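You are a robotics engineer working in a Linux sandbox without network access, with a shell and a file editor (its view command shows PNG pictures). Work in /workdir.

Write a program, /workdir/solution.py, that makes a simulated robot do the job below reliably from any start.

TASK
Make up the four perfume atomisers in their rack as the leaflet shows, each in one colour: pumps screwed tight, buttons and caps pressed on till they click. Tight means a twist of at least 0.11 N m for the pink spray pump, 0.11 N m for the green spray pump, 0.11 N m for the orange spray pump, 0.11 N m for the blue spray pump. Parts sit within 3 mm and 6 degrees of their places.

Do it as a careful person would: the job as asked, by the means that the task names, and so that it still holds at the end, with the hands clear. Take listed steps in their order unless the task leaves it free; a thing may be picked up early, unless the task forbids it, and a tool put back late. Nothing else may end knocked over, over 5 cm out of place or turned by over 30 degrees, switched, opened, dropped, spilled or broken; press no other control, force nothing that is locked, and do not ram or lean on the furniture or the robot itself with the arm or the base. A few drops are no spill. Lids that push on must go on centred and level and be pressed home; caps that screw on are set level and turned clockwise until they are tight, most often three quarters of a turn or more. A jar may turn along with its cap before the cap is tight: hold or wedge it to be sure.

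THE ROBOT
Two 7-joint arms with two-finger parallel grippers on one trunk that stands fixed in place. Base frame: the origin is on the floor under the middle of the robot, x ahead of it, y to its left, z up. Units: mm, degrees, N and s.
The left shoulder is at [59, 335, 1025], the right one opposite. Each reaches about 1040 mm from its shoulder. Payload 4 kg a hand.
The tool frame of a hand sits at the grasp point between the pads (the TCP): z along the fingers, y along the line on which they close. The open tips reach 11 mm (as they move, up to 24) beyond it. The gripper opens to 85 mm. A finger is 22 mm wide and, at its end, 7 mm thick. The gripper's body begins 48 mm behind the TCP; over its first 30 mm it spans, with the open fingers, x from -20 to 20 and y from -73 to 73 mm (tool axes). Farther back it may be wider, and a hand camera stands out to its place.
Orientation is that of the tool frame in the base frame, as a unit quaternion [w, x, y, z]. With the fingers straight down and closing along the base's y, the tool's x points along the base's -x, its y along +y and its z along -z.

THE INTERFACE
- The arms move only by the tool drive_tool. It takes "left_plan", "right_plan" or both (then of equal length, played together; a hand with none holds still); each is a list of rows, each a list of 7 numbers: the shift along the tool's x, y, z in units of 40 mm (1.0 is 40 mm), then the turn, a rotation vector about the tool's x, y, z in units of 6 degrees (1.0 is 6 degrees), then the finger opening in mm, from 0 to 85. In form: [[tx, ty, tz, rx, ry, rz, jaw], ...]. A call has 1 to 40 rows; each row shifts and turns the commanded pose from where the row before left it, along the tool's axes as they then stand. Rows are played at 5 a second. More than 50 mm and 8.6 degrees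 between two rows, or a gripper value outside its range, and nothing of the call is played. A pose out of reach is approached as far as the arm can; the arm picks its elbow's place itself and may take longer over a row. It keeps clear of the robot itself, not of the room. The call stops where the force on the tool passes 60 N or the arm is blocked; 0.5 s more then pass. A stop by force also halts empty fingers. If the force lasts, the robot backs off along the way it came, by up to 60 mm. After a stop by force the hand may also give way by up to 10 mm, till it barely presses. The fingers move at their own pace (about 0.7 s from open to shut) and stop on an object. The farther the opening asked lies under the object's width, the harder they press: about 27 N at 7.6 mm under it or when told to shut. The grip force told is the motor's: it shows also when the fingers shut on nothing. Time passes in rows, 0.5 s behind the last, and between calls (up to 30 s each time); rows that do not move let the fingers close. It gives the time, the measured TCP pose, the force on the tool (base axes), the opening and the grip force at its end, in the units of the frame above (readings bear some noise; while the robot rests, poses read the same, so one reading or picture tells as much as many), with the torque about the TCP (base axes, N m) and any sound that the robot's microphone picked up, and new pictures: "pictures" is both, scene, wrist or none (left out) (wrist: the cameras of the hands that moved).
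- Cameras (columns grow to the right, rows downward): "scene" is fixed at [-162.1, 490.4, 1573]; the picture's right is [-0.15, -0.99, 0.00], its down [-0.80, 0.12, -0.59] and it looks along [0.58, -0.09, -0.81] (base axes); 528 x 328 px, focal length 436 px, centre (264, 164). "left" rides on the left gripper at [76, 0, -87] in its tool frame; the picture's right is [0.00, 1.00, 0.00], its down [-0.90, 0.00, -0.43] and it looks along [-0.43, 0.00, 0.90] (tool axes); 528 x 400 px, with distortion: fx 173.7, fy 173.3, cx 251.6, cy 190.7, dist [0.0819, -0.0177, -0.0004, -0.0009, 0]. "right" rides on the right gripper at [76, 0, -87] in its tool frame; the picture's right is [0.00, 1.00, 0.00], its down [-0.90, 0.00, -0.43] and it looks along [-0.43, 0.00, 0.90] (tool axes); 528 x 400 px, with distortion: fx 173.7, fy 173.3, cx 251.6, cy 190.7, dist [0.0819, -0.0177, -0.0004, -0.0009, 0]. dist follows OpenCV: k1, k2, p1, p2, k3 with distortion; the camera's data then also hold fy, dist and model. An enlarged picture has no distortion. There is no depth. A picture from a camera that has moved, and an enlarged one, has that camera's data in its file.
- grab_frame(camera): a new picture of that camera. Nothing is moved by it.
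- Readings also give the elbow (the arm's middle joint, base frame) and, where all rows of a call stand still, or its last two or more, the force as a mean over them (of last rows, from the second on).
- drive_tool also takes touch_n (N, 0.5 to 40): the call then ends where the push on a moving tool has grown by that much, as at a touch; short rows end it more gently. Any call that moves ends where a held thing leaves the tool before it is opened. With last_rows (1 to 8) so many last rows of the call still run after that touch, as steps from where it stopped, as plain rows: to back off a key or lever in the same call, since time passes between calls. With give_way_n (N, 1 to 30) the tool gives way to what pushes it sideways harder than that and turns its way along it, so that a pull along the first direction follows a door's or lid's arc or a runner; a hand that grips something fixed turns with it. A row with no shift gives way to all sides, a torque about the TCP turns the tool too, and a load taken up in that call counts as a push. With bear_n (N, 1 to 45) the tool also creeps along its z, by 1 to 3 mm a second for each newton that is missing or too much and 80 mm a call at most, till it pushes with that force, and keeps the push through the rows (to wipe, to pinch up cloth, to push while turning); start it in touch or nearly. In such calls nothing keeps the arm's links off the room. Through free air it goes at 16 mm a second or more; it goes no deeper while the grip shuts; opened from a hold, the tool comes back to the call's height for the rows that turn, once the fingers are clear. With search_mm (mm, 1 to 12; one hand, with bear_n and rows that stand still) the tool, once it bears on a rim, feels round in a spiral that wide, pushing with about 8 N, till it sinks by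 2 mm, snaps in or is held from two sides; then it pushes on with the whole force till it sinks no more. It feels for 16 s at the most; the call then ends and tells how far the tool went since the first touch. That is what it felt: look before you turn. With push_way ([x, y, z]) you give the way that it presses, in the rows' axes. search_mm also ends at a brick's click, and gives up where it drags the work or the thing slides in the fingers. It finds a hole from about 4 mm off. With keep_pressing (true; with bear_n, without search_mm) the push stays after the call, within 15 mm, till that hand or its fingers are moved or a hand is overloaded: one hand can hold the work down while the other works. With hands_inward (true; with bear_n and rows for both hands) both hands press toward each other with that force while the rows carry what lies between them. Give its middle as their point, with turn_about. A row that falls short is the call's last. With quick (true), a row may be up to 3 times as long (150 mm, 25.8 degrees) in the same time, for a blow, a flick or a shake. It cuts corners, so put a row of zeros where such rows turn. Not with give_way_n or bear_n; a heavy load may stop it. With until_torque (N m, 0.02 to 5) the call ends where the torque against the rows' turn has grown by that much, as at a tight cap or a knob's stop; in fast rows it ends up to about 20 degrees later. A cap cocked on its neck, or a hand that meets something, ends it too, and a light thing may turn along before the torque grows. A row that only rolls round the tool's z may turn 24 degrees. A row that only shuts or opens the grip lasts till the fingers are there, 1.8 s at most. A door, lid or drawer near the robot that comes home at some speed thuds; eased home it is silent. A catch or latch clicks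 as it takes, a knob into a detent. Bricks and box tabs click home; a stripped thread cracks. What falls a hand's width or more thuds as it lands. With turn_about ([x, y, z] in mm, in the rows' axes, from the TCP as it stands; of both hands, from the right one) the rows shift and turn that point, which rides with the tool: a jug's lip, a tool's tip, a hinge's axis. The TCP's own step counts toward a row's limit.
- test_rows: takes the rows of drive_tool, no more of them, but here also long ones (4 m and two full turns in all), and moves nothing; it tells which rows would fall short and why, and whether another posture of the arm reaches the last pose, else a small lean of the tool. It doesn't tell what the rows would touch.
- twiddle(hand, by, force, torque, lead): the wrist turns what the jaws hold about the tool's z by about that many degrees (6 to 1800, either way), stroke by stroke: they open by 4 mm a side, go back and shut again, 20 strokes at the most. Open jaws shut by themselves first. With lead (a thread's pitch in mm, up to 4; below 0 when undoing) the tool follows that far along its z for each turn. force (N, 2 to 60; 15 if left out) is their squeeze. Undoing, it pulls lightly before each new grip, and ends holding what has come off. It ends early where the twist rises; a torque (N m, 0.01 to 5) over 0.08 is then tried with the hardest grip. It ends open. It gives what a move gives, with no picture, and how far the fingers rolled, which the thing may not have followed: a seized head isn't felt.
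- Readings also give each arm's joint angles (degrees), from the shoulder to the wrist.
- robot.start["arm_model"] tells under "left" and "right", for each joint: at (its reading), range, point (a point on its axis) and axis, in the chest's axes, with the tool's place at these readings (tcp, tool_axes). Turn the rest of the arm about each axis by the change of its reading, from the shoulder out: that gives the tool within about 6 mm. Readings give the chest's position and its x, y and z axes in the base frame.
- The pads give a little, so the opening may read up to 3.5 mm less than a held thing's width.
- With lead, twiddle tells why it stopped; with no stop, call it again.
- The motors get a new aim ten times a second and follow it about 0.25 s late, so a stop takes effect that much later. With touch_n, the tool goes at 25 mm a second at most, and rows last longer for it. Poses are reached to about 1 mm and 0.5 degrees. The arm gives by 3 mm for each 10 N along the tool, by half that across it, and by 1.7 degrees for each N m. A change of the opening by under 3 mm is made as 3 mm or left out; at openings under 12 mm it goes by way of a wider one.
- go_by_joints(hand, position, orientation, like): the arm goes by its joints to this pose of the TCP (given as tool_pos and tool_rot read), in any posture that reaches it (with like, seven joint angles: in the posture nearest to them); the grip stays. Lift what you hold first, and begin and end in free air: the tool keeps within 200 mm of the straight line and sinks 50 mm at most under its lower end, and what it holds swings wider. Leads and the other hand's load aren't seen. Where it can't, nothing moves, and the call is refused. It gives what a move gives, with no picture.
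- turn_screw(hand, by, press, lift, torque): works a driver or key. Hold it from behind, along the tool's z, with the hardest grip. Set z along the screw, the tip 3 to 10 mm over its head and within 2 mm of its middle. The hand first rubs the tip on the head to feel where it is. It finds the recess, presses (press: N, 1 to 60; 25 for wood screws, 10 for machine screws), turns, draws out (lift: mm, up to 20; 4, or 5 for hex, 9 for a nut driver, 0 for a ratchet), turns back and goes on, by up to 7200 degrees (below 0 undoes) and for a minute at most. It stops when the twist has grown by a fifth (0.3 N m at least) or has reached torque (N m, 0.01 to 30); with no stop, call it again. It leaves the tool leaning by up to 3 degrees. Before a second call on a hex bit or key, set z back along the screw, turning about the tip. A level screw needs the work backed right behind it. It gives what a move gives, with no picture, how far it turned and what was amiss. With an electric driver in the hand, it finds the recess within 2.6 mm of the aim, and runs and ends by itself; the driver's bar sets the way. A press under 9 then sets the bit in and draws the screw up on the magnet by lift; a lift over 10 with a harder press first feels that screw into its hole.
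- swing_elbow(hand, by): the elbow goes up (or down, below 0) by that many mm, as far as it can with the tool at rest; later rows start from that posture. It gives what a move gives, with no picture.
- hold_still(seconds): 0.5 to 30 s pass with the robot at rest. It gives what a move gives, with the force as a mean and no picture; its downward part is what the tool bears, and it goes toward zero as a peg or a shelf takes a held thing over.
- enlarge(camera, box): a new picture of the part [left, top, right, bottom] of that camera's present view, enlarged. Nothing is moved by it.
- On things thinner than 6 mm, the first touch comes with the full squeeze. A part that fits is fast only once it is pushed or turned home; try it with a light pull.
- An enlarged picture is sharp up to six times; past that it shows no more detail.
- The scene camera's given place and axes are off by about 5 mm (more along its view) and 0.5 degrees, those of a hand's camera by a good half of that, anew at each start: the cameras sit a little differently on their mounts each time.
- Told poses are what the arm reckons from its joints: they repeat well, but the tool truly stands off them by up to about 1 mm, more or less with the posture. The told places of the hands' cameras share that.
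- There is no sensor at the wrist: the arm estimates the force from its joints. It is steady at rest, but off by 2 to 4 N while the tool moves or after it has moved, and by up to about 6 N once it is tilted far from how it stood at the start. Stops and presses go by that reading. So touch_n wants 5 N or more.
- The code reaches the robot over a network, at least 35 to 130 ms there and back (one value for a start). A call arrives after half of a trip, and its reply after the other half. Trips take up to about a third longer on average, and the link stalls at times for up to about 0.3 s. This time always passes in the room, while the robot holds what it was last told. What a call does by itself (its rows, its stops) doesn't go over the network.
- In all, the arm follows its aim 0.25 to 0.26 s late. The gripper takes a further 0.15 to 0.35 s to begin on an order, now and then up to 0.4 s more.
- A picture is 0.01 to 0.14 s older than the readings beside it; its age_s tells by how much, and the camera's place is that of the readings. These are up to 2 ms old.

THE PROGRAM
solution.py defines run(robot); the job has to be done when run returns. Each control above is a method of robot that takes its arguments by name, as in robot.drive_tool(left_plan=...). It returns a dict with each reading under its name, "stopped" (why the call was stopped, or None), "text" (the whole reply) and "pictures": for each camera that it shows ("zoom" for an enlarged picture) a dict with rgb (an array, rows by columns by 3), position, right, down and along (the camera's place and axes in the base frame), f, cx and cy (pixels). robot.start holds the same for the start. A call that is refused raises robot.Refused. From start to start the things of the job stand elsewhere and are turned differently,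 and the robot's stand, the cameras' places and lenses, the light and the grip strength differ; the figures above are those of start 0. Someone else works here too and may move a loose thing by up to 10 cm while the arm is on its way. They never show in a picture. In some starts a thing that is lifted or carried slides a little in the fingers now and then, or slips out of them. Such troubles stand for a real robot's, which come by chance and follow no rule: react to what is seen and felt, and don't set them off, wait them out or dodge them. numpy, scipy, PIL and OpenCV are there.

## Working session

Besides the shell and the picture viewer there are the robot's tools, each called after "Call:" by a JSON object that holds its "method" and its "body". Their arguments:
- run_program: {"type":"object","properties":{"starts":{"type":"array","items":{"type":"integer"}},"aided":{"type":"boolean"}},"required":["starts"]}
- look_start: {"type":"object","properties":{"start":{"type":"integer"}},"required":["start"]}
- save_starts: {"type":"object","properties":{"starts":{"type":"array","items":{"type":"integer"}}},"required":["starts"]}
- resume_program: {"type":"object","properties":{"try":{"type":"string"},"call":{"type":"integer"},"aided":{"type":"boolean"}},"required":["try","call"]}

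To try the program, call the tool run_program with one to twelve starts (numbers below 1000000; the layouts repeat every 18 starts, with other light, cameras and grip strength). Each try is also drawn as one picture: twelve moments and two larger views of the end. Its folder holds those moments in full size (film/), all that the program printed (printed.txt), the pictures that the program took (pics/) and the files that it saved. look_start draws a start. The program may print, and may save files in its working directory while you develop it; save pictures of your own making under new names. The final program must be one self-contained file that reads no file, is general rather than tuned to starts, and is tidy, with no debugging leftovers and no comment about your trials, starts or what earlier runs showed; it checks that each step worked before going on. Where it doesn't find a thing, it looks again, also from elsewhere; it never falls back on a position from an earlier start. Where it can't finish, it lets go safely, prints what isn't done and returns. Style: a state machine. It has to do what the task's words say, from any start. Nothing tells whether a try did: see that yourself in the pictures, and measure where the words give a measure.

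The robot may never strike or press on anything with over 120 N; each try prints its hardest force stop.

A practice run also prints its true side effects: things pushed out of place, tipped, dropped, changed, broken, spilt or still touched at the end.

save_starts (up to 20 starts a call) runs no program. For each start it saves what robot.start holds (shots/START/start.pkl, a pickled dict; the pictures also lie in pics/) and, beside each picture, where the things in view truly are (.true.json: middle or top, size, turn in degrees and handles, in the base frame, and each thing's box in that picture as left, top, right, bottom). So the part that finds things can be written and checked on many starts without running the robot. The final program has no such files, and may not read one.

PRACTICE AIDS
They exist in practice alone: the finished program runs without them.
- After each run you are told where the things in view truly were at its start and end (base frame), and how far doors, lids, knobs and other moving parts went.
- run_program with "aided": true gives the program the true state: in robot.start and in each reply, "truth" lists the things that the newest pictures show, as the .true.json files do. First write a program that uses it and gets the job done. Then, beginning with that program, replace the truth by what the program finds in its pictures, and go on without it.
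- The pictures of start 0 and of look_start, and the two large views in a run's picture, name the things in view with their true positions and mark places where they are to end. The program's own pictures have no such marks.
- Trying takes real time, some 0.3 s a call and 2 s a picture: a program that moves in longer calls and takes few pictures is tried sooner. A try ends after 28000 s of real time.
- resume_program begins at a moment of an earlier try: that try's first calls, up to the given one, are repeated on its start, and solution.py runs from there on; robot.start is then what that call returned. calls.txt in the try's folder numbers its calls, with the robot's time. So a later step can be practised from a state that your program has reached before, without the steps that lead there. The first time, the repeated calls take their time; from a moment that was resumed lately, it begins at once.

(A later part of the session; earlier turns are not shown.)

Call:
{"method": "run_program", "body": {"starts": [4,6,8,11,10,12,17,7], "aided": true}}

```text
start 4: the program ran to its end; ended at 1243 s after 692 calls; force stops 0; side effects: none; picture: runs/016_start4/film.png
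truly, at the start (base frame, mm): pink perfume vial middle [783.0, 23.0, 788.0], turned 16.0 degrees; green perfume vial middle [621.0, 379.0, 788.0], turned 114.0 degrees; orange perfume vial middle [796.0, 296.0, 788.0], turned 158.0 degrees; blue perfume vial middle [582.0, 280.0, 788.0], turned -4.0 degrees; pink spray pump middle [706.0, -183.0, 798.0], turned -90.0 degrees; pink spray button middle [550.0, 143.0, 763.0], turned 103.0 degrees; pink atomiser cap middle [595.0, 21.0, 771.0], turned 117.0 degrees; green spray pump middle [706.0, -293.0, 798.0], turned -90.0 degrees; green spray button middle [615.0, 64.0, 763.0], turned -2.0 degrees; green atomiser cap middle [781.0, -261.0, 771.0], turned -64.0 degrees; orange spray pump middle [706.0, -128.0, 798.0], turned -90.0 degrees; orange spray button middle [594.0, 428.0, 745.0], turned -118.0 degrees; orange atomiser cap middle [540.0, -237.0, 771.0], turned -177.0 degrees; blue spray pump middle [706.0, -238.0, 798.0], turned -90.0 degrees; blue spray button middle [643.0, -9.0, 763.0], turned -137.0 degrees; blue atomiser cap middle [552.0, -62.0, 771.0], turned 71.0 degrees
truly, at the end (base frame, mm): pink perfume vial middle [725.0, 146.0, 798.0], turned -91.0 degrees; green perfume vial middle [725.0, 82.0, 798.0], turned -92.0 degrees; orange perfume vial middle [724.0, 18.0, 798.0], turned -90.0 degrees; blue perfume vial middle [723.0, -46.0, 798.0], turned -92.0 degrees; pink spray pump middle [725.0, 146.0, 814.0], turned -54.0 degrees; pink spray button middle [725.0, 146.0, 849.0], turned -94.0 degrees; pink atomiser cap middle [725.0, 146.0, 847.0], turned 131.0 degrees; green spray pump middle [725.0, 82.0, 814.0], turned -60.0 degrees; green spray button middle [725.0, 82.0, 849.0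], turned -93.0 degrees; green atomiser cap middle [725.0, 82.0, 847.0], turned -33.0 degrees; orange spray pump middle [724.0, 18.0, 814.0], turned -79.0 degrees; orange spray button middle [724.0, 18.0, 849.0], turned -87.0 degrees; orange atomiser cap middle [724.0, 18.0, 847.0], turned -163.0 degrees; blue spray pump middle [723.0, -46.0, 814.0], turned -83.0 degrees; blue spray button middle [723.0, -46.0, 849.0], turned -87.0 degrees; blue atomiser cap middle [723.0, -46.0, 847.0], turned 64.0 degrees
All four atomisers are made up.

start 6: the program ran to its end; ended at 1273 s after 692 calls; force stops 0; side effects: none; picture: runs/016_start6/film.png
truly, at the start (base frame, mm): pink perfume vial middle [511.0, -273.0, 788.0], turned -67.0 degrees; green perfume vial middle [637.0, -324.0, 788.0], turned -179.0 degrees; orange perfume vial middle [574.0, -565.0, 788.0], turned -53.0 degrees; blue perfume vial middle [653.0, -158.0, 788.0], turned 98.0 degrees; pink spray pump middle [370.0, -628.0, 798.0], turned -135.0 degrees; pink spray button middle [374.0, -416.0, 763.0], turned -100.0 degrees; pink atomiser cap middle [418.0, -473.0, 771.0], turned -32.0 degrees; green spray pump middle [292.0, -706.0, 798.0], turned -135.0 degrees; green spray button middle [786.0, -286.0, 763.0], turned 2.0 degrees; green atomiser cap middle [190.0, -618.0, 771.0], turned 65.0 degrees; orange spray pump middle [409.0, -590.0, 798.0], turned -135.0 degrees; orange spray button middle [815.0, -309.0, 763.0], turned 120.0 degrees; orange atomiser cap middle [318.0, -752.0, 771.0], turned 28.0 degrees; blue spray pump middle [331.0, -667.0, 798.0], turned -135.0 degrees; blue spray button middle [607.0, -270.0, 763.0], turned 98.0 degrees; blue atomiser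 cap middle [475.0, -645.0, 771.0], turned -169.0 degrees
truly, at the end (base frame, mm): pink perfume vial middle [617.0, -408.0, 798.0], turned -135.0 degrees; green perfume vial middle [571.0, -453.0, 798.0], turned -136.0 degrees; orange perfume vial middle [525.0, -498.0, 798.0], turned -137.0 degrees; blue perfume vial middle [481.0, -543.0, 798.0], turned -135.0 degrees; pink spray pump middle [617.0, -408.0, 814.0], turned -98.0 degrees; pink spray button middle [617.0, -408.0, 849.0], turned -137.0 degrees; pink atomiser cap middle [617.0, -408.0, 847.0], turned -25.0 degrees; green spray pump middle [571.0, -453.0, 814.0], turned -97.0 degrees; green atomiser cap middle [571.0, -453.0, 847.0], turned 36.0 degrees; orange spray pump middle [525.0, -498.0, 814.0], turned -128.0 degrees; orange atomiser cap middle [525.0, -498.0, 847.0], turned 69.0 degrees; blue spray pump middle [481.0, -543.0, 814.0], turned -117.0 degrees; blue spray button middle [481.0, -543.0, 849.0], turned -134.0 degrees; blue atomiser cap middle [481.0, -543.0, 847.0], turned -167.0 degrees; atomiser rack middle [542.0, -470.0, 772.0], turned -135.0 degrees; atomiser work board middle [521.0, -450.0, 771.0], turned -135.0 degrees
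green vial, INSERT: it doesn't go in
All four atomisers are made up.

start 8: the program ran to its end; ended at 1398 s after 775 calls; force stops 0; side effects: none; picture: runs/016_start8/film.png
truly, at the start (base frame, mm): pink perfume vial middle [685.0, 265.0, 788.0], turned -145.0 degrees; green perfume vial middle [589.0, 245.0, 788.0], turned 62.0 degrees; orange perfume vial middle [795.0, 94.0, 788.0], turned 71.0 degrees; blue perfume vial middle [749.0, 277.0, 788.0], turned 8.0 degrees; pink spray pump middle [706.0, -283.0, 798.0], turned -90.0 degrees; pink spray button middle [675.0, 172.0, 763.0], turned 37.0 degrees; pink atomiser cap middle [562.0, -178.0, 771.0], turned 120.0 degrees; green spray pump middle [706.0, -393.0, 798.0], turned -90.0 degrees; green spray button middle [542.0, -100.0, 763.0], turned -6.0 degrees; green atomiser cap middle [759.0, -471.0, 753.0], turned -144.0 degrees; orange spray pump middle [706.0, -228.0, 798.0], turned -90.0 degrees; orange spray button middle [686.0, 359.0, 746.0], turned 98.0 degrees; orange atomiser cap middle [644.0, -175.0, 771.0], turned -83.0 degrees; blue spray pump middle [706.0, -338.0, 798.0], turned -90.0 degrees; blue spray button middle [804.0, 314.0, 763.0], turned 173.0 degrees; blue atomiser cap middle [638.0, -90.0, 771.0], turned 2.0 degrees
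truly, at the end (base frame, mm): pink perfume vial middle [726.0, 46.0, 798.0], turned -90.0 degrees; green perfume vial middle [725.0, -19.0, 798.0], turned -90.0 degrees; orange perfume vial middle [724.0, -82.0, 798.0], turned -92.0 degrees; blue perfume vial middle [724.0, -146.0, 798.0], turned -91.0 degrees; pink spray pump middle [726.0, 46.0, 814.0], turned -60.0 degrees; pink atomiser cap middle [726.0, 46.0, 847.0], turned 134.0 degrees; green spray pump middle [725.0, -19.0, 814.0], turned -65.0 degrees; green spray button middle [725.0, -19.0, 849.0], turned -88.0 degrees; green atomiser cap middle [725.0, -19.0, 847.0], turned 124.0 degrees; orange spray pump middle [724.0, -82.0, 814.0], turned -86.0 degrees; orange spray button middle [724.0, -82.0, 849.0], turned -90.0 degrees; orange atomiser cap middle [724.0, -82.0, 847.0], turned -78.0 degrees; blue spray pump middle [724.0, -146.0, 814.0], turned -77.0 degrees; blue atomiser cap middle [724.0, -146.0, 847.0], turned -13.0 degrees; purple pyjama shorts middle [840.0, 536.0, 773.0], its own corners (two of the hem, then the upper outer ends) [[794.0, 546.0, 741.0], [803.0, 416.0, 741.0], [908.0, 418.0, 746.0], [933.0, 566.0, 742.0]], the middle of its top edge [860.0, 460.0, 741.0], 18% lying open
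orange button, PICK: it is no longer where it was
All four atomisers are made up.

start 11: the program ran to its end; ended at 1382 s after 747 calls; force stops 0; side effects: none; picture: runs/016_start11/film.png
truly, at the start (base frame, mm): pink perfume vial middle [577.0, 77.0, 788.0], turned -169.0 degrees; green perfume vial middle [749.0, 168.0, 788.0], turned -179.0 degrees; orange perfume vial middle [642.0, 383.0, 754.0], turned 68.0 degrees; blue perfume vial middle [582.0, 133.0, 788.0], turned -74.0 degrees; pink spray pump middle [706.0, -283.0, 798.0], turned -90.0 degrees; pink atomiser cap middle [617.0, -14.0, 771.0], turned 108.0 degrees; green spray pump middle [706.0, -393.0, 798.0], turned -90.0 degrees; green atomiser cap middle [624.0, -75.0, 771.0], turned 165.0 degrees; orange spray pump middle [706.0, -228.0, 798.0], turned -90.0 degrees; orange spray button middle [602.0, 194.0, 763.0], turned 150.0 degrees; orange atomiser cap middle [588.0, -403.0, 771.0], turned 93.0 degrees; blue spray pump middle [706.0, -338.0, 798.0], turned -90.0 degrees; blue spray button middle [760.0, 240.0, 763.0], turned -73.0 degrees; blue atomiser cap middle [562.0, -155.0, 771.0], turned 42.0 degrees
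truly, at the end (base frame, mm): pink perfume vial middle [725.0, 46.0, 798.0], turned -91.0 degrees; green perfume vial middle [725.0, -17.0, 798.0], turned -90.0 degrees; orange perfume vial middle [724.0, -82.0, 798.0], turned -90.0 degrees; blue perfume vial middle [724.0, -146.0, 798.0], turned -91.0 degrees; pink spray pump middle [725.0, 46.0, 814.0], turned -61.0 degrees; pink atomiser cap middle [725.0, 46.0, 847.0], turned 107.0 degrees; green spray pump middle [725.0, -17.0, 814.0], turned -65.0 degrees; green atomiser cap middle [725.0, -17.0, 847.0], turned 167.0 degrees; orange spray pump middle [724.0, -82.0, 814.0], turned -85.0 degrees; orange spray button middle [724.0, -82.0, 849.0], turned -94.0 degrees; orange atomiser cap middle [724.0, -82.0, 847.0], turned 128.0 degrees; blue spray pump middle [724.0, -146.0, 814.0], turned -75.0 degrees; blue atomiser cap middle [724.0, -146.0, 847.0], turned 44.0 degrees; purple pyjama shorts middle [840.0, 536.0, 773.0], its own corners (two of the hem, then the upper outer ends) [[794.0, 546.0, 741.0], [803.0, 417.0, 741.0], [907.0, 418.0, 746.0], [933.0, 566.0, 742.0]], the middle of its top edge [860.0, 460.0, 741.0], 18% lying open
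pink button, PICK: it is no longer where it was
All four atomisers are made up.

start 10: the program ran to its end; ended at 1228 s after 659 calls; force stops 0; side effects: none; picture: runs/016_start10/film.png
truly, at the start (base frame, mm): pink perfume vial middle [592.0, -224.0, 788.0], turned 32.0 degrees; green perfume vial middle [453.0, -363.0, 788.0], turned 66.0 degrees; orange perfume vial middle [376.0, -450.0, 788.0], turned -31.0 degrees; blue perfume vial middle [537.0, -364.0, 788.0], turned -146.0 degrees; pink spray pump middle [335.0, -664.0, 798.0], turned -135.0 degrees; pink spray button middle [390.0, -381.0, 763.0], turned -40.0 degrees; pink atomiser cap middle [567.0, -551.0, 771.0], turned -119.0 degrees; green spray pump middle [257.0, -742.0, 798.0], turned -135.0 degrees; green spray button middle [527.0, -587.0, 763.0], turned 72.0 degrees; green atomiser cap middle [351.0, -732.0, 771.0], turned -128.0 degrees; orange spray pump middle [374.0, -625.0, 798.0], turned -135.0 degrees; orange spray button middle [464.0, -448.0, 763.0], turned 29.0 degrees; orange atomiser cap middle [327.0, -515.0, 771.0], turned -107.0 degrees; blue spray pump middle [296.0, -703.0, 798.0], turned -135.0 degrees; blue spray button middle [470.0, -411.0, 763.0], turned -69.0 degrees; blue atomiser cap middle [190.0, -670.0, 771.0], turned -90.0 degrees
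truly, at the end (base frame, mm): pink perfume vial middle [581.0, -445.0, 798.0], turned -135.0 degrees; green perfume vial middle [535.0, -490.0, 798.0], turned -136.0 degrees; orange perfume vial middle [490.0, -535.0, 798.0], turned -135.0 degrees; blue perfume vial middle [444.0, -580.0, 798.0], turned -136.0 degrees; pink spray pump middle [581.0, -445.0, 814.0], turned -104.0 degrees; pink spray button middle [581.0, -445.0, 849.0], turned -132.0 degrees; pink atomiser cap middle [581.0, -445.0, 847.0], turned -102.0 degrees; green spray pump middle [535.0, -490.0, 814.0], turned -94.0 degrees; green spray button middle [535.0, -490.0, 849.0], turned -140.0 degrees; green atomiser cap middle [535.0, -490.0, 847.0], turned -88.0 degrees; orange spray pump middle [490.0, -535.0, 814.0], turned -116.0 degrees; orange spray button middle [490.0, -535.0, 849.0], turned -136.0 degrees; orange atomiser cap middle [490.0, -535.0, 847.0], turned -27.0 degrees; blue spray pump middle [444.0, -580.0, 814.0], turned -109.0 degrees; blue atomiser cap middle [444.0, -580.0, 847.0], turned -47.0 degrees; atomiser rack middle [506.0, -507.0, 772.0], turned -135.0 degrees
All four atomisers are made up.

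start 12: the program ran to its end; ended at 1302 s after 741 calls; force stops 0; side effects: none; picture: runs/016_start12/film.png
truly, at the start (base frame, mm): pink perfume vial middle [556.0, 328.0, 754.0], turned -68.0 degrees; green perfume vial middle [736.0, 237.0, 788.0], turned 130.0 degrees; orange perfume vial middle [561.0, 38.0, 788.0], turned -159.0 degrees; blue perfume vial middle [587.0, -27.0, 788.0], turned 6.0 degrees; pink spray pump middle [706.0, -333.0, 798.0], turned -90.0 degrees; pink spray button middle [552.0, 126.0, 763.0], turned -54.0 degrees; pink atomiser cap middle [646.0, -65.0, 771.0], turned -34.0 degrees; green spray pump middle [706.0, -443.0, 798.0], turned -90.0 degrees; green spray button middle [543.0, -175.0, 763.0], turned -132.0 degrees; green atomiser cap middle [634.0, -177.0, 771.0], turned -122.0 degrees; orange spray pump middle [706.0, -278.0, 798.0], turned -90.0 degrees; orange spray button middle [558.0, 183.0, 763.0], turned -84.0 degrees; orange atomiser cap middle [799.0, -369.0, 771.0], turned -127.0 degrees; blue spray pump middle [706.0, -388.0, 798.0], turned -90.0 degrees; blue spray button middle [705.0, 88.0, 763.0], turned -76.0 degrees; blue atomiser cap middle [562.0, -102.0, 771.0], turned 69.0 degrees
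truly, at the end (base frame, mm): pink perfume vial middle [725.0, -3.0, 798.0], turned -91.0 degrees; green perfume vial middle [725.0, -67.0, 798.0], turned -91.0 degrees; orange perfume vial middle [724.0, -131.0, 798.0], turned -90.0 degrees; blue perfume vial middle [724.0, -195.0, 798.0], turned -92.0 degrees; pink spray pump middle [725.0, -3.0, 814.0], turned -60.0 degrees; pink spray button middle [725.0, -3.0, 849.0], turned -87.0 degrees; pink atomiser cap middle [725.0, -3.0, 847.0], turned -9.0 degrees; green spray pump middle [725.0, -67.0, 814.0], turned -49.0 degrees; green spray button middle [725.0, -67.0, 849.0], turned -93.0 degrees; green atomiser cap middle [725.0, -67.0, 847.0], turned -116.0 degrees; orange spray pump middle [724.0, -131.0, 814.0], turned -65.0 degrees; orange spray button middle [724.0, -131.0, 849.0], turned -89.0 degrees; orange atomiser cap middle [724.0, -131.0, 847.0], turned -110.0 degrees; blue spray pump middle [724.0, -195.0, 814.0], turned -80.0 degrees; blue spray button middle [724.0, -195.0, 849.0], turned -89.0 degrees; blue atomiser cap middle [724.0, -195.0, 847.0], turned 50.0 degrees
pink vial, SET_DOWN: the left arm was stopped: stopped in row 7 (left hand): the held thing left the tool; the commanded pose is now the measured one
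All four atomisers are made up.

start 17: the program ran to its end; ended at 1247 s after 707 calls; force stops 0; side effects: none; picture: runs/016_start17/film.png
truly, at the start (base frame, mm): pink perfume vial middle [565.0, -292.0, 788.0], turned -62.0 degrees; green perfume vial middle [750.0, -285.0, 788.0], turned 15.0 degrees; orange perfume vial middle [485.0, -297.0, 788.0], turned -177.0 degrees; blue perfume vial middle [775.0, -35.0, 754.0], turned -41.0 degrees; pink spray pump middle [405.0, -593.0, 798.0], turned -135.0 degrees; pink spray button middle [719.0, -217.0, 763.0], turned 26.0 degrees; pink atomiser cap middle [383.0, -517.0, 771.0], turned -158.0 degrees; green spray pump middle [328.0, -671.0, 798.0], turned -135.0 degrees; green spray button middle [627.0, -507.0, 763.0], turned -7.0 degrees; green atomiser cap middle [527.0, -347.0, 771.0], turned 20.0 degrees; orange spray pump middle [444.0, -554.0, 798.0], turned -135.0 degrees; orange spray button middle [832.0, -244.0, 763.0], turned 33.0 degrees; orange atomiser cap middle [243.0, -577.0, 771.0], turned -160.0 degrees; blue spray pump middle [367.0, -632.0, 798.0], turned -135.0 degrees; blue spray button middle [662.0, -191.0, 763.0], turned 168.0 degrees; blue atomiser cap middle [388.0, -675.0, 771.0], turned -65.0 degrees
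truly, at the end (base frame, mm): pink perfume vial middle [651.0, -374.0, 798.0], turned -135.0 degrees; green perfume vial middle [606.0, -419.0, 798.0], turned -135.0 degrees; orange perfume vial middle [561.0, -465.0, 798.0], turned -135.0 degrees; blue perfume vial middle [515.0, -510.0, 798.0], turned -136.0 degrees; pink spray pump middle [651.0, -374.0, 814.0], turned -109.0 degrees; pink spray button middle [651.0, -374.0, 849.0], turned -131.0 degrees; pink atomiser cap middle [651.0, -374.0, 847.0], turned -133.0 degrees; green spray pump middle [606.0, -419.0, 814.0], turned -89.0 degrees; green spray button middle [606.0, -419.0, 849.0], turned -136.0 degrees; green atomiser cap middle [606.0, -419.0, 847.0], turned 11.0 degrees; orange spray pump middle [561.0, -465.0, 814.0], turned -112.0 degrees; orange spray button middle [561.0, -465.0, 849.0], turned -129.0 degrees; orange atomiser cap middle [561.0, -465.0, 847.0], turned 156.0 degrees; blue spray pump middle [515.0, -510.0, 814.0], turned -110.0 degrees; blue spray button middle [515.0, -510.0, 849.0], turned -137.0 degrees; blue atomiser cap middle [515.0, -510.0, 847.0], turned -42.0 degrees
blue button, INSERT: the right arm was stopped: stopped in row 9 (right hand): the held thing left the tool; the commanded pose is now the measured one
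All four atomisers are made up.

start 7: the program ran to its end; ended at 1259 s after 681 calls; force stops 0; side effects: none; picture: runs/016_start7/film.png
truly, at the start (base frame, mm): pink perfume vial middle [804.0, 139.0, 788.0], turned -21.0 degrees; green perfume vial middle [610.0, 281.0, 788.0], turned -26.0 degrees; orange perfume vial middle [790.0, 202.0, 788.0], turned -55.0 degrees; blue perfume vial middle [704.0, 334.0, 788.0], turned -133.0 degrees; pink spray pump middle [706.0, -133.0, 798.0], turned -90.0 degrees; pink atomiser cap middle [607.0, -106.0, 771.0], turned -22.0 degrees; green spray pump middle [706.0, -243.0, 798.0], turned -90.0 degrees; green spray button middle [568.0, 464.0, 763.0], turned -21.0 degrees; green atomiser cap middle [787.0, -228.0, 771.0], turned -115.0 degrees; orange spray pump middle [706.0, -78.0, 798.0], turned -90.0 degrees; orange spray button middle [780.0, 382.0, 763.0], turned -155.0 degrees; orange atomiser cap middle [623.0, 16.0, 771.0], turned -77.0 degrees; blue spray pump middle [706.0, -188.0, 798.0], turned -90.0 degrees; blue spray button middle [743.0, 270.0, 763.0], turned 163.0 degrees; blue atomiser cap middle [545.0, -95.0, 771.0], turned 81.0 degrees; atomiser work board middle [686.0, 100.0, 771.0], turned -90.0 degrees
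truly, at the end (base frame, mm): pink perfume vial middle [725.0, 196.0, 798.0], turned -90.0 degrees; green perfume vial middle [725.0, 132.0, 798.0], turned -91.0 degrees; orange perfume vial middle [725.0, 68.0, 798.0], turned -90.0 degrees; blue perfume vial middle [724.0, 4.0, 798.0], turned -90.0 degrees; pink spray pump middle [725.0, 196.0, 814.0], turned -67.0 degrees; pink atomiser cap middle [725.0, 196.0, 847.0], turned 13.0 degrees; green spray pump middle [725.0, 132.0, 814.0], turned -71.0 degrees; green spray button middle [725.0, 132.0, 849.0], turned -88.0 degrees; green atomiser cap middle [725.0, 132.0, 847.0], turned -95.0 degrees; orange spray pump middle [725.0, 68.0, 814.0], turned -72.0 degrees; orange atomiser cap middle [725.0, 68.0, 847.0], turned -67.0 degrees; blue spray pump middle [724.0, 4.0, 814.0], turned -78.0 degrees; blue spray button middle [724.0, 4.0, 849.0], turned -92.0 degrees; blue atomiser cap middle [724.0, 4.0, 847.0], turned 100.0 degrees
All four atomisers are made up.
```

```bash
cd /workdir; ls runs | tail -20; ls -la runs/016_start4; for d in runs/016_*; do echo $d $(stat -c %y $d/solution.py | cut -c1-19) $(stat -c %y $d/printed.txt | cut -c1-19); done; wc -l src/*; nproc
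```

```text
010_start2
011_start11
011_start2
012_start2
013_start16
013_start2
014_start8
014_start9
015_start0
015_start1
015_start2
015_start3
016_start10
016_start11
016_start12
016_start17
016_start4
016_start6
016_start7
016_start8
total 2184
drwxr-xr-x  4 agent agent    4096 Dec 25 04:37 .
drwxr-xr-x 40 agent agent    4096 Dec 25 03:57 ..
-rw-r--r--  1 agent agent   15532 Jan  1  1970 calls.txt
drwxr-xr-x  2 agent agent    4096 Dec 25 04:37 film
-rw-r--r--  1 agent agent 1555563 Jan  1  1970 film.png
-rw-r--r--  1 agent agent  392727 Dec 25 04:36 log.pkl
-rw-r--r--  1 agent agent  130913 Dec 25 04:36 out.txt
drwxr-xr-x  2 agent agent   12288 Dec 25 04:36 pics
-rw-r--r--  1 agent agent      33 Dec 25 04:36 printed.txt
-rw-r--r--  1 agent agent  102721 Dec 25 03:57 solution.py
runs/016_start10 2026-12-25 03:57:08 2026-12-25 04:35:51
runs/016_start11 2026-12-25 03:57:07 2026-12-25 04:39:27
runs/016_start12 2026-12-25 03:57:43 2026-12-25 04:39:48
runs/016_start17 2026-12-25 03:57:41 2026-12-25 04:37:47
runs/016_start4 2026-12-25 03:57:41 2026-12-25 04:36:52
runs/016_start6 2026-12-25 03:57:09 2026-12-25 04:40:19
runs/016_start7 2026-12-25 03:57:41 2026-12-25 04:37:47
runs/016_start8 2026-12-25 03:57:08 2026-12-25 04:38:44
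  123 src/10_base.py
  191 src/15_shapes.py
  233 src/20_arm.py
  139 src/30_view.py
  128 src/35_fit.py
   89 src/40_bench.py
  225 src/50_find.py
  140 src/60_pilot.py
  243 src/65_plan.py
  488 src/70_job.py
 1999 total
2
```

```bash
cd /workdir; cat src/70_job.py
```

```text
# ---------------------------------------------------------------- the job

MOST_SETBACKS = 8
MOST_LOOKS = 16
SURVEYS = (((-330, 0, 330), -130), ((430, 150, -150, -430), -30), ((-480, -240, 0, 240, 480), -190))    # x and y
THREAD_PITCH = 2.0
THREAD_TURN = 1000.0    # up to this angle a pump runs freely down its thread
TIGHT_TORQUE = 0.25     # well over the 0.11 N m asked for, and over the noise of the reading
MISSING, BACKWARD, HIGH = "it isn't in its place", "it doesn't show its label", "it isn't screwed down"


class State(Enum):
    FIND_RACK = auto()
    CALIBRATE = auto()
    MEASURE_RACK = auto()
    SURVEY = auto()
    CHOOSE = auto()
    SEEK = auto()
    FACE = auto()
    PICK = auto()
    SET_DOWN = auto()
    INSERT = auto()
    SCREW = auto()
    PRESS = auto()
    CHECK = auto()
    RECOVER = auto()
    FINISH = auto()


FASTENINGS = {VIAL: State.CHECK, PUMP: State.SCREW, BUTTON: State.PRESS, CAP: State.PRESS}


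@dataclass(eq=False)
class Step:
    """One part that has to go into the rack."""

    kind: Kind
    colour: str
    setbacks: int = 0
    looks: int = 0
    trouble: str = "it was not begun"
    turned: float = 0.0           # how far a pump has been screwed
    fastened: bool = False        # whether it has resisted the turn, or clicked
    top_way: np.ndarray = None    # where the top of a part points that was laid down


class Job:
    """The state machine: each state has a method of its name, which returns the next state."""

    def __init__(self, robot):
        readings = dict(robot.start)
        self.robot = robot
        self.arms = [Arm(robot, side, readings) for side in ("left", "right")]
        self.bench = Bench(np.eye(4))
        self.pilot = Pilot(self.arms, self.bench)
        self.planner = Planner(self.pilot, self.bench)
        self.steps = [Step(kind, colour) for kind in KINDS for colour in COLOURS]
        self.step = self.steps[0]
        self.rack_guesses = []
        self.surveys = 0
        self.part = None        # the part of the present step, once it is found
        self.transfer = None    # its trip, while a hand holds it

    def run(self):
        state = State.FIND_RACK
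        while state is not None:
            try:
                state = getattr(self, state.name.lower())()
            except TROUBLES as setback:
                print(f"{self.step.colour} {self.step.kind.name}, {state.name}: {setback}")
                self.step.setbacks += 1
                self.step.trouble = str(setback)
                state = State.RECOVER

    def choose(self):
        """Take up the next step in the leaflet's order; one that gives trouble waits for the others of its kind."""
        lost = {step.colour for step in self.steps if step.setbacks >= MOST_SETBACKS or step.looks >= MOST_LOOKS}
        steps = [step for step in self.steps if step.colour not in lost]
        if not steps:
            return State.FINISH
        self.step = min(steps, key=lambda step: (KINDS.index(step.kind), step.setbacks // 3))
        if not self.bench.colours:
            return State.FIND_RACK
        self.part = next((part for part in self.bench.atomiser(self.step.colour) if part.kind is self.step.kind), None)
        return State.SEEK if self.part is None else State.CHECK

    # ------------------------------------------------------------ getting to know the bench

    def look(self, points, offset):
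        """Bring a camera to an offset, in the board's axes, from some points; returns its arm."""
        arm = self.pilot.look_from(points, self.bench.pose[:3, :3] @ offset)
        if arm is None:
            raise Setback("no camera gets to see it")
        return arm

    def guess_rack(self):
        """Poses at which the board may lie: where the cameras seem to show it, then all round the hands."""
        views = [View(self.robot.start["pictures"]["scene"])]
        views += [arm.view_of(arm.pose[:3, 3], math.inf) for arm in self.arms]
        guesses = sorted((guess for view in views for guess in guess_racks(view)), key=lambda guess: -guess[0])
        ahead = heading(np.add(self.robot.start["left_tool_pos"], self.robot.start["right_tool_pos"]))
        return [pose for _, pose in guesses[:1]] + [turn("z", ahead + angle - 90) @ shift(0, 680, USUAL_BOARD_HEIGHT)
                                                    for angle in (0, 25, -25, 50, -50)]

    def find_rack(self):
        """Look from high up at the next place where the rack may be."""
        self.rack_guesses = self.rack_guesses or self.guess_rack()
        self.bench.pose = self.rack_guesses.pop(0)
        middle = apply(self.bench.pose, [0, RACK.y, RACK.top])
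        view = self.look([middle], [0, -100, 330]).view_of(middle, 240.0)
        score, pose = max(guess_racks(view), key=lambda guess: guess[0], default=(0.0, None))
        if score < 5.2:
            raise Setback("the rack was not found")
        self.bench.pose = pose
        return State.CALIBRATE

    def calibrate(self):
        """Find how each camera sits on its hand, from two clear pictures of the finger tips."""
        for arm in sorted(self.arms, key=lambda arm: arm not in self.pilot.out):
            for pose in self.pilot.over_plain_board(arm):
                if len(arm.camera_errors) < 2:
                    self.pilot.travel(arm, pose)
                    error = camera_offset(arm.view_of(apply(arm.pose, [0, 0, -5]), 48.0))
                    arm.camera_errors += [] if error is None else [arm.camera_error + error]
        return State.MEASURE_RACK

    def measure_rack(self):
        """Take the rack's place, height and colours from close by."""
        bench = self.bench
        middle = apply(bench.pose, [0, RACK.y, RACK.top])
        dots = apply(bench.pose, [[dot.x, dot.y - 8.0, dot.top] for dot in DOTS])
        view = self.look(dots, [0, 0, 215]).view_of(middle, 105.0)
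        pose = slide_onto_edges(view, DOTS + RIMS, bench.pose, 9.0)
        pose, support = fit(view, DOTS + RIMS, pose, shift(*middle), [5, 5, 10, 0, 0, 2], (3.0, 2.0, 1.2, 0.8, 0.8))
        colours = dot_colours(view, pose)
        if support < 0.5 or colours is None:
            raise Setback("the rack doesn't show clearly")
        bench.pose, bench.colours = pose, colours
        self.steps = [Step(kind, colour) for kind in KINDS for colour in colours]
        return State.SURVEY

    def survey(self):
        """Look over the whole board, from other places each time."""
        places, eye_y = SURVEYS[self.surveys % len(SURVEYS)]
        self.surveys += 1
        for x in places:
            point = apply(self.bench.pose, [x, -20, 0])
            arm = self.pilot.look_from([point], self.bench.pose[:3, :3] @ [0, eye_y + 20, 370])
            if arm is not None:
                take_in(arm.view_of(point, 225.0), self.bench)
        return State.CHOOSE

    # ------------------------------------------------------------ finding a part

    def seek(self):
        """Look closely at where the part was last seen, or at a doubtful thing of its colour."""
        step, bench = self.step, self.bench
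        step.looks += 1
        step.trouble = "it was not found"
        doubtful = [part for part in bench.loose
                    if part.colour == step.colour and part.detail < 3.0 and part.score < 0.75]
        guess = bench.find(step.colour, step.kind) or min(doubtful, key=lambda part: part.score, default=None)
        if guess is None:
            return State.SURVEY
        try:
            arm = self.look([guess.middle], 175.0 * UP)
        finally:
            bench.forget(guess)
        take_in(arm.view_of(guess.middle, 125.0), bench)
        near = [part for part in bench.loose if part.colour == step.colour and apart(part.middle, guess.middle) < 35.0]
        for part in near:
            bench.forget(part)
        take_in(arm.view_of(near[-1].middle if near else guess.middle, 42.0), bench)
        self.part = bench.find(step.colour, step.kind)
        found = self.part is not None and self.part.detail > 3.0 and apart(self.part.middle, guess.middle) < 45.0
        return State.FACE if found else State.CHOOSE

    def face(self):
        """Find out which end of a lying part is its top, or where a standing part has its label or nozzle."""
        part, step = self.part, self.step
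        if part.stance == LYING and len(part.kind.coloured) == 1:
            if step.top_way is not None:
                backward = part.pose[:3, 2] @ step.top_way < 0
            else:
                backward = part.kind is BUTTON and points_backward(self.pilot.out[0].view_of(part.middle, 20.0), part)
            part.pose = reversed_pose(part) if backward else part.pose
        elif part.stance == UPRIGHT and part.kind.mark:
            front = self.find_front(part)
            part.faced = front is not None
            part.pose = part.pose @ turn("z", front or 0.0)
        return State.PICK

    def find_front(self, part):
        """Look at a standing part from its sides; returns the turn from its pose to its true front, or None."""
        turns = list(range(0, 360, 90 if part.kind is VIAL else 4))
        unseen, found, others = set(turns), None, self.bench.obstacles([part])
        mark = apply(part.pose, [0, 0, part.kind.mark[0]])
        offsets = [130.0 * toward(heading(-part.pose[:3, 1]) + angle) + 155.0 * UP for angle in range(0, 360, 15)]
        for _ in range(12):
            eye = (self.pilot.out[0].pose @ CAMERA)[:3, 3]
            wanted = sorted(unseen) if found is None else [found - 30, found, found + 30]
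            worth = [len(open_sides(part, mark + offset, wanted, others)) / len(wanted) for offset in offsets]
            best = max(range(len(offsets)), key=lambda i: worth[i] - apart(mark + offsets[i], eye) / 3000)
            offset = offsets.pop(best)
            if not worth[best]:
                break
            if self.pilot.vantage(self.pilot.out[0], [mark], offset) is None:
                continue
            view = self.pilot.look_from([mark], offset).view_of(part.middle, 0.7 * part.kind.height)
            seen = found_again(view, part, others)
            shown = open_sides(seen, view.eye, turns, others)
            unseen -= set(shown)
            angle = find_mark(view, seen, shown)
            found = found if angle is None else angle
            if found is not None:
                front = heading(-part.pose[:3, 1]) + found
                if part.kind is VIAL or angle is None or abs(wrap(front - heading(offset))) < 40.0:
                    return found
            elif len(unseen) <= 1:
                break
        return unseen.pop() if found is None and part.kind is VIAL and len(unseen) == 1 else found

    # ------------------------------------------------------------ carrying

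    def pick(self):
        """Take the part, after a last look at it from just above."""
        part, bench = self.part, self.bench
        transfer = self.planner.plan(part, 5.0 + 2.0 * self.step.setbacks)
        arm = transfer.arm
        arm.jaw = transfer.opening
        self.pilot.travel(arm, transfer.hover, then=self.planner.carries(transfer))
        view = arm.view_of(part.middle, 0.6 * part.kind.height + 10.0)
        part.pose = found_again(view, part, bench.obstacles([part])).pose

        arm.line(transfer.hover)
        if arm.lower(transfer.pick, 4.0, 9.0) > 2.0:
            raise Setback("the fingers met something")
        arm.grip(0.0)
        if not arm.holds(transfer.width):
            raise Setback(f"the fingers closed to {arm.gap:.0f} mm")

        bench.forget(part)
        self.transfer = transfer
        along, _, deep = (inverse(arm.pose) @ transfer.pick)[:3, 3]    # across, the pads have centred it
        transfer.held = shift(along, 0.0, deep) @ transfer.held
        arm.line(lifted(arm.aim, 45.0 if part.kind is PUMP and part.stance == UPRIGHT else 20.0), 8.0)
        return State.INSERT if transfer.final else State.SET_DOWN

    def feel_hold(self):
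        if not self.transfer.arm.holds(self.transfer.width):
            raise Setback("it is no longer in the fingers")

    def check_hold(self):
        """Make sure that the part is still held, and see where it sits in the fingers."""
        self.feel_hold()
        transfer, kind = self.transfer, self.part.kind
        middle = apply(transfer.arm.pose @ transfer.held, [0, 0, kind.height / 2])
        transfer.held = seen_in_hand(transfer.arm.view_of(middle, 0.6 * kind.height + 12.0), kind, transfer.held)

    def let_go(self):
        """Open the fingers and lift them off the part."""
        arm, opening = self.transfer.arm, self.transfer.opening
        self.transfer = None
        arm.grip(opening)
        arm.line(lifted(arm.aim, 35.0), 12.0)

    def set_down(self):
        """Put the part on the board, from where it can be taken in a handier way."""
        transfer, part = self.transfer, self.part
        arm = transfer.arm
        self.pilot.travel(arm, lifted(transfer.put, 18.0), transfer.load, [[transfer.put]])
        self.check_hold()
        arm.line(lifted(transfer.put, 8.0), 10.0)
        if arm.lower(lifted(transfer.put, -1.0), 1.5, 6.0) > 6.0:
            raise Setback("something is in its way")
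        part.pose, part.faced = transfer.goal, False
        self.step.top_way = part.pose[:3, 2] if part.stance == LYING else None
        self.bench.loose.append(part)
        self.let_go()
        return State.CHOOSE

    def sight_pocket(self, arm, blockers=()):
        """The level shift from where the present step's atomiser, or its empty pocket, is known to where it shows."""
        bench, colour = self.bench, self.step.colour
        pocket, parts = bench.pocket(colour), bench.atomiser(colour)
        if parts:
            view = arm.view_of(apply(pocket, [0, 0, VIAL.height]), 32.0)
            move, support = locate_stack(view, parts, [*blockers, (RACK, bench.pose)])
        else:
            index = bench.colours.index(colour)
            view = arm.view_of(apply(pocket, [0, -10, VIAL.meets]), 42.0)
            move, support = locate(view, [RIMS[index], DOTS[index]], bench.pose, blockers)
        if support < 0.3:
            raise Setback("its place in the rack doesn't look as it should")
        return shift(*(move @ pocket - pocket)[:3, 3])

    def insert(self):
        """Look at the part and at its place in the rack, and feed it in; a miss gets a second try."""
        transfer, kind = self.transfer, self.part.kind
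        arm, seat = transfer.arm, transfer.goal
        arm.sounds = ""
        for _ in range(2):
            outlook = stood_back(transfer.put, kind.overhead)
            self.pilot.travel(arm, outlook, transfer.load, [between(outlook, transfer.put)])
            self.check_hold()
            transfer.goal = self.sight_pocket(arm, [(solid, arm.pose @ transfer.held) for solid in kind.solids]) @ seat
            if self.feed():
                self.note_fitted()
                if kind in (VIAL, PUMP):
                    self.let_go()
                return FASTENINGS[kind]
        raise Setback("it doesn't go in")

    def feed(self):
        """Bring the held part down onto its place, feeling for the way in if it sticks; returns whether it went in."""
        transfer, kind = self.transfer, self.part.kind
        arm, put = transfer.arm, transfer.put
        arm.move(between(arm.aim, lifted(put, kind.overhead), 15.0)
                 + between(lifted(put, kind.overhead), lifted(put, kind.meets + 6.0), 6.0))
        if kind.fits < kind.meets and arm.lower(lifted(put, kind.fits + 6.0), 4.0, 6.0) > 3.0:
            return False
        for height in (4.5, 3.0):
            miss = (arm.pose @ transfer.held - transfer.goal)[:2, 3]
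            arm.play([at_height(shift(*-miss) @ arm.aim, put[2, 3] + kind.fits + height)])
        rest = at_height(arm.aim, put[2, 3] + kind.rests)
        above = arm.lower(lifted(rest, -1.0), 2.0, 6.0) - 1.0
        self.feel_hold()
        if above > 2.0 and not arm.clicked:
            arm.press(7.0, search_mm=3.0)
            above = arm.pose[2, 3] - rest[2, 3]
        return above <= 2.0 or arm.clicked

    def note_fitted(self):
        self.bench.fitted.append(self.part)
        self.step.turned, self.step.fastened = 0.0, self.part.kind is VIAL
        self.part.pose = self.expected_pose()

    def expected_pose(self):
        """The pose of the present step's part in the rack, by how far it has been fastened."""
        step = self.step
        proud = 0.0 if step.fastened else max(step.kind.rests - THREAD_PITCH * step.turned / 360, 0.0)
        return self.bench.pocket(step.colour) @ shift(z=step.kind.seat + proud)

    # ------------------------------------------------------------ fastening

    def screw(self):
        """Run the pump down its thread in a light grip, then turn it in a firm one until it has resisted twice."""
        step = self.step
        arm, middle, stroke = self.planner.wrench(step.colour)
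        axis = self.bench.pocket(step.colour)[:3, 3]
        sweep = [turned_about(axis, angle, middle) for angle in np.linspace(stroke / 2, -stroke / 2, 9)]
        arm.jaw = 35.0
        self.pilot.travel(arm, stood_back(middle, 55.0), then=[sweep[4::-1] + sweep + sweep[::-1]])
        error = self.sight_pocket(arm)
        axis, first = apply(error, axis), error @ lifted(sweep[0], 1.0)
        arm.line(lifted(first, 40.0))
        if arm.lower(first, 4.0, 9.0) > 2.0:
            raise Setback("the fingers met something")

        resisted = 0
        for _ in range(math.ceil(2 * THREAD_TURN / stroke)):
            firm = step.turned > THREAD_TURN
            arm.grip(0.0 if firm else 2 * PUMP.radius - 5.0)
            if not arm.holds(2 * PUMP.radius):
                raise Setback(f"the fingers closed to {arm.gap:.0f} mm")
            stopped = arm.play([lifted(turned_about(axis, -angle, first), -THREAD_PITCH * angle / 360)
                                for angle in np.linspace(0, stroke, 25 if firm else 13)[1:]],
                               **{"until_torque": TIGHT_TORQUE} if firm else {})
            turned = wrap(hand_angles(first)[0] - hand_angles(arm.pose)[0])
            step.turned += turned
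            resisted += firm and bool(stopped) and turned < stroke / 2
            arm.grip(35.0)
            if resisted == 2:
                step.fastened = True
                arm.line(lifted(arm.aim, 40.0), 12.0)
                return State.CHECK
            arm.move([turned_about(axis, -angle, first) for angle in np.linspace(turned, 0, 2 + int(abs(turned) / 8.3))])
        raise Setback("it turns without getting tight")

    def press(self):
        """Press a button or cap on till it clicks: in the grip if it is still held, else with the finger tips."""
        if self.transfer is not None:
            self.step.fastened = self.transfer.arm.press_till_click()
            self.let_go()
            return State.CHECK
        arm, middle, _ = self.planner.wrench(self.step.colour)
        top = apply(self.part.pose, [0, 0, self.part.kind.height])
        push = hand_pose(top, *hand_angles(middle)) @ shift(z=-tip_reach(0.0))
        arm.jaw, arm.sounds = 0.0, ""
        self.pilot.travel(arm, stood_back(push, 50.0))
        push = self.sight_pocket(arm) @ push
        arm.line(lifted(push, 20.0))
        home = abs(arm.lower(lifted(push, -5.0), 2.0, 6.0) - 5.0) < 3.0    # then it may have clicked unheard
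        self.step.fastened = arm.press_till_click() or home
        if not self.step.fastened:
            raise Setback("it doesn't click")
        arm.line(lifted(arm.aim, 30.0), 12.0)
        return State.CHECK

    def fault_seen(self, offset):
        """What a look from an offset shows to be wrong with the part in the rack, or None."""
        part, bench = self.part, self.bench
        view = self.look([part.middle], offset).view_of(part.middle, 40.0)
        rack, below = [(RACK, bench.pose)], [other for other in bench.atomiser(part.colour) if other is not part]
        move, support = locate_stack(view, below + [part], rack)
        seen = replace(part, pose=move @ part.pose)
        rivals = {MISSING: below}
        if part.kind is PUMP and self.step.fastened:
            rivals[HIGH] = below + [replace(part, pose=lifted(part.pose, PUMP.rests))]
        supports = {fault: locate_stack(view, parts, rack)[1] if parts else 0.0 for fault, parts in rivals.items()}
        if support < max(supports.values()) - 0.07:
            return max(supports, key=supports.get)
        if support < 0.3 or colour_share(view, seen) < 0.3:
            return MISSING
        return BACKWARD if part.kind is VIAL and find_mark(view, seen, [0]) is None else None

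    def check(self):
        """Look at the atomiser from the front; a fault counts only if it shows from a second side too."""
        part, bench, step = self.part, self.bench, self.step
        part.pose = self.expected_pose()
        fault = self.fault_seen([0, -120, 160]) and self.fault_seen([50, -110, 160])
        if fault == HIGH:
            step.turned, step.fastened = 0.0, False
        elif fault:
            bench.fitted.remove(part)
            bench.loose.append(part)
        if fault:
            raise Setback(fault)
        if not step.fastened:
            return FASTENINGS[part.kind]
        self.steps.remove(step)
        return State.CHOOSE

    # ------------------------------------------------------------ ending

    def recover(self):
        """Put down what is held, and get the hands into free air."""
        for arm, action in itertools.product(self.pilot.out, (self.carry_back, self.put_down, self.rise)):
            try:
                arm.rest()
                arm.aim = arm.pose
                action(arm)
            except TROUBLES as setback:
                print(setback)
        self.transfer = None
        return State.CHOOSE

    def is_carried(self):
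        return self.transfer is not None and self.part not in self.bench.fitted

    def carry_back(self, arm):
        if self.is_carried() and arm.holds(self.transfer.width):
            self.check_hold()
            self.pilot.travel(arm, lifted(self.transfer.pick, 48.0), self.transfer.load, [[self.transfer.pick]])

    def put_down(self, arm):
        """Lower a held part till it touches, and note where it is to be looked for."""
        if not self.is_carried():
            return
        transfer, part, bench = self.transfer, self.part, self.bench
        if arm.holds(transfer.width):
            arm.lower(at_height(arm.aim, transfer.pick[2, 3] - 1.0), 3.0, 6.0)
        pose = arm.pose @ transfer.held
        if transfer.final and apart(pose[:3, 3], transfer.goal[:3, 3]) < 8.0:
            self.note_fitted()
        else:
            part.pose, part.faced = set_on(part.kind, pose, bench.under(pose[:3, 3])), False
            bench.loose.append(part)

    @staticmethod
    def rise(arm):
        arm.grip(min(max(arm.gap + 10.0, arm.jaw), OPEN))
        arm.line(lifted(arm.aim, 40.0), 12.0)

    def finish(self):
        for arm in list(self.pilot.out):
            try:
                self.pilot.park(arm)
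            except TROUBLES as setback:
                print(setback)
        for step in self.steps:
            print(f"Not done: the {step.colour} {step.kind.name}; {step.trouble}.")
        if not self.steps:
            print("All four atomisers are made up.")


def run(robot):
    Job(robot).run()
```

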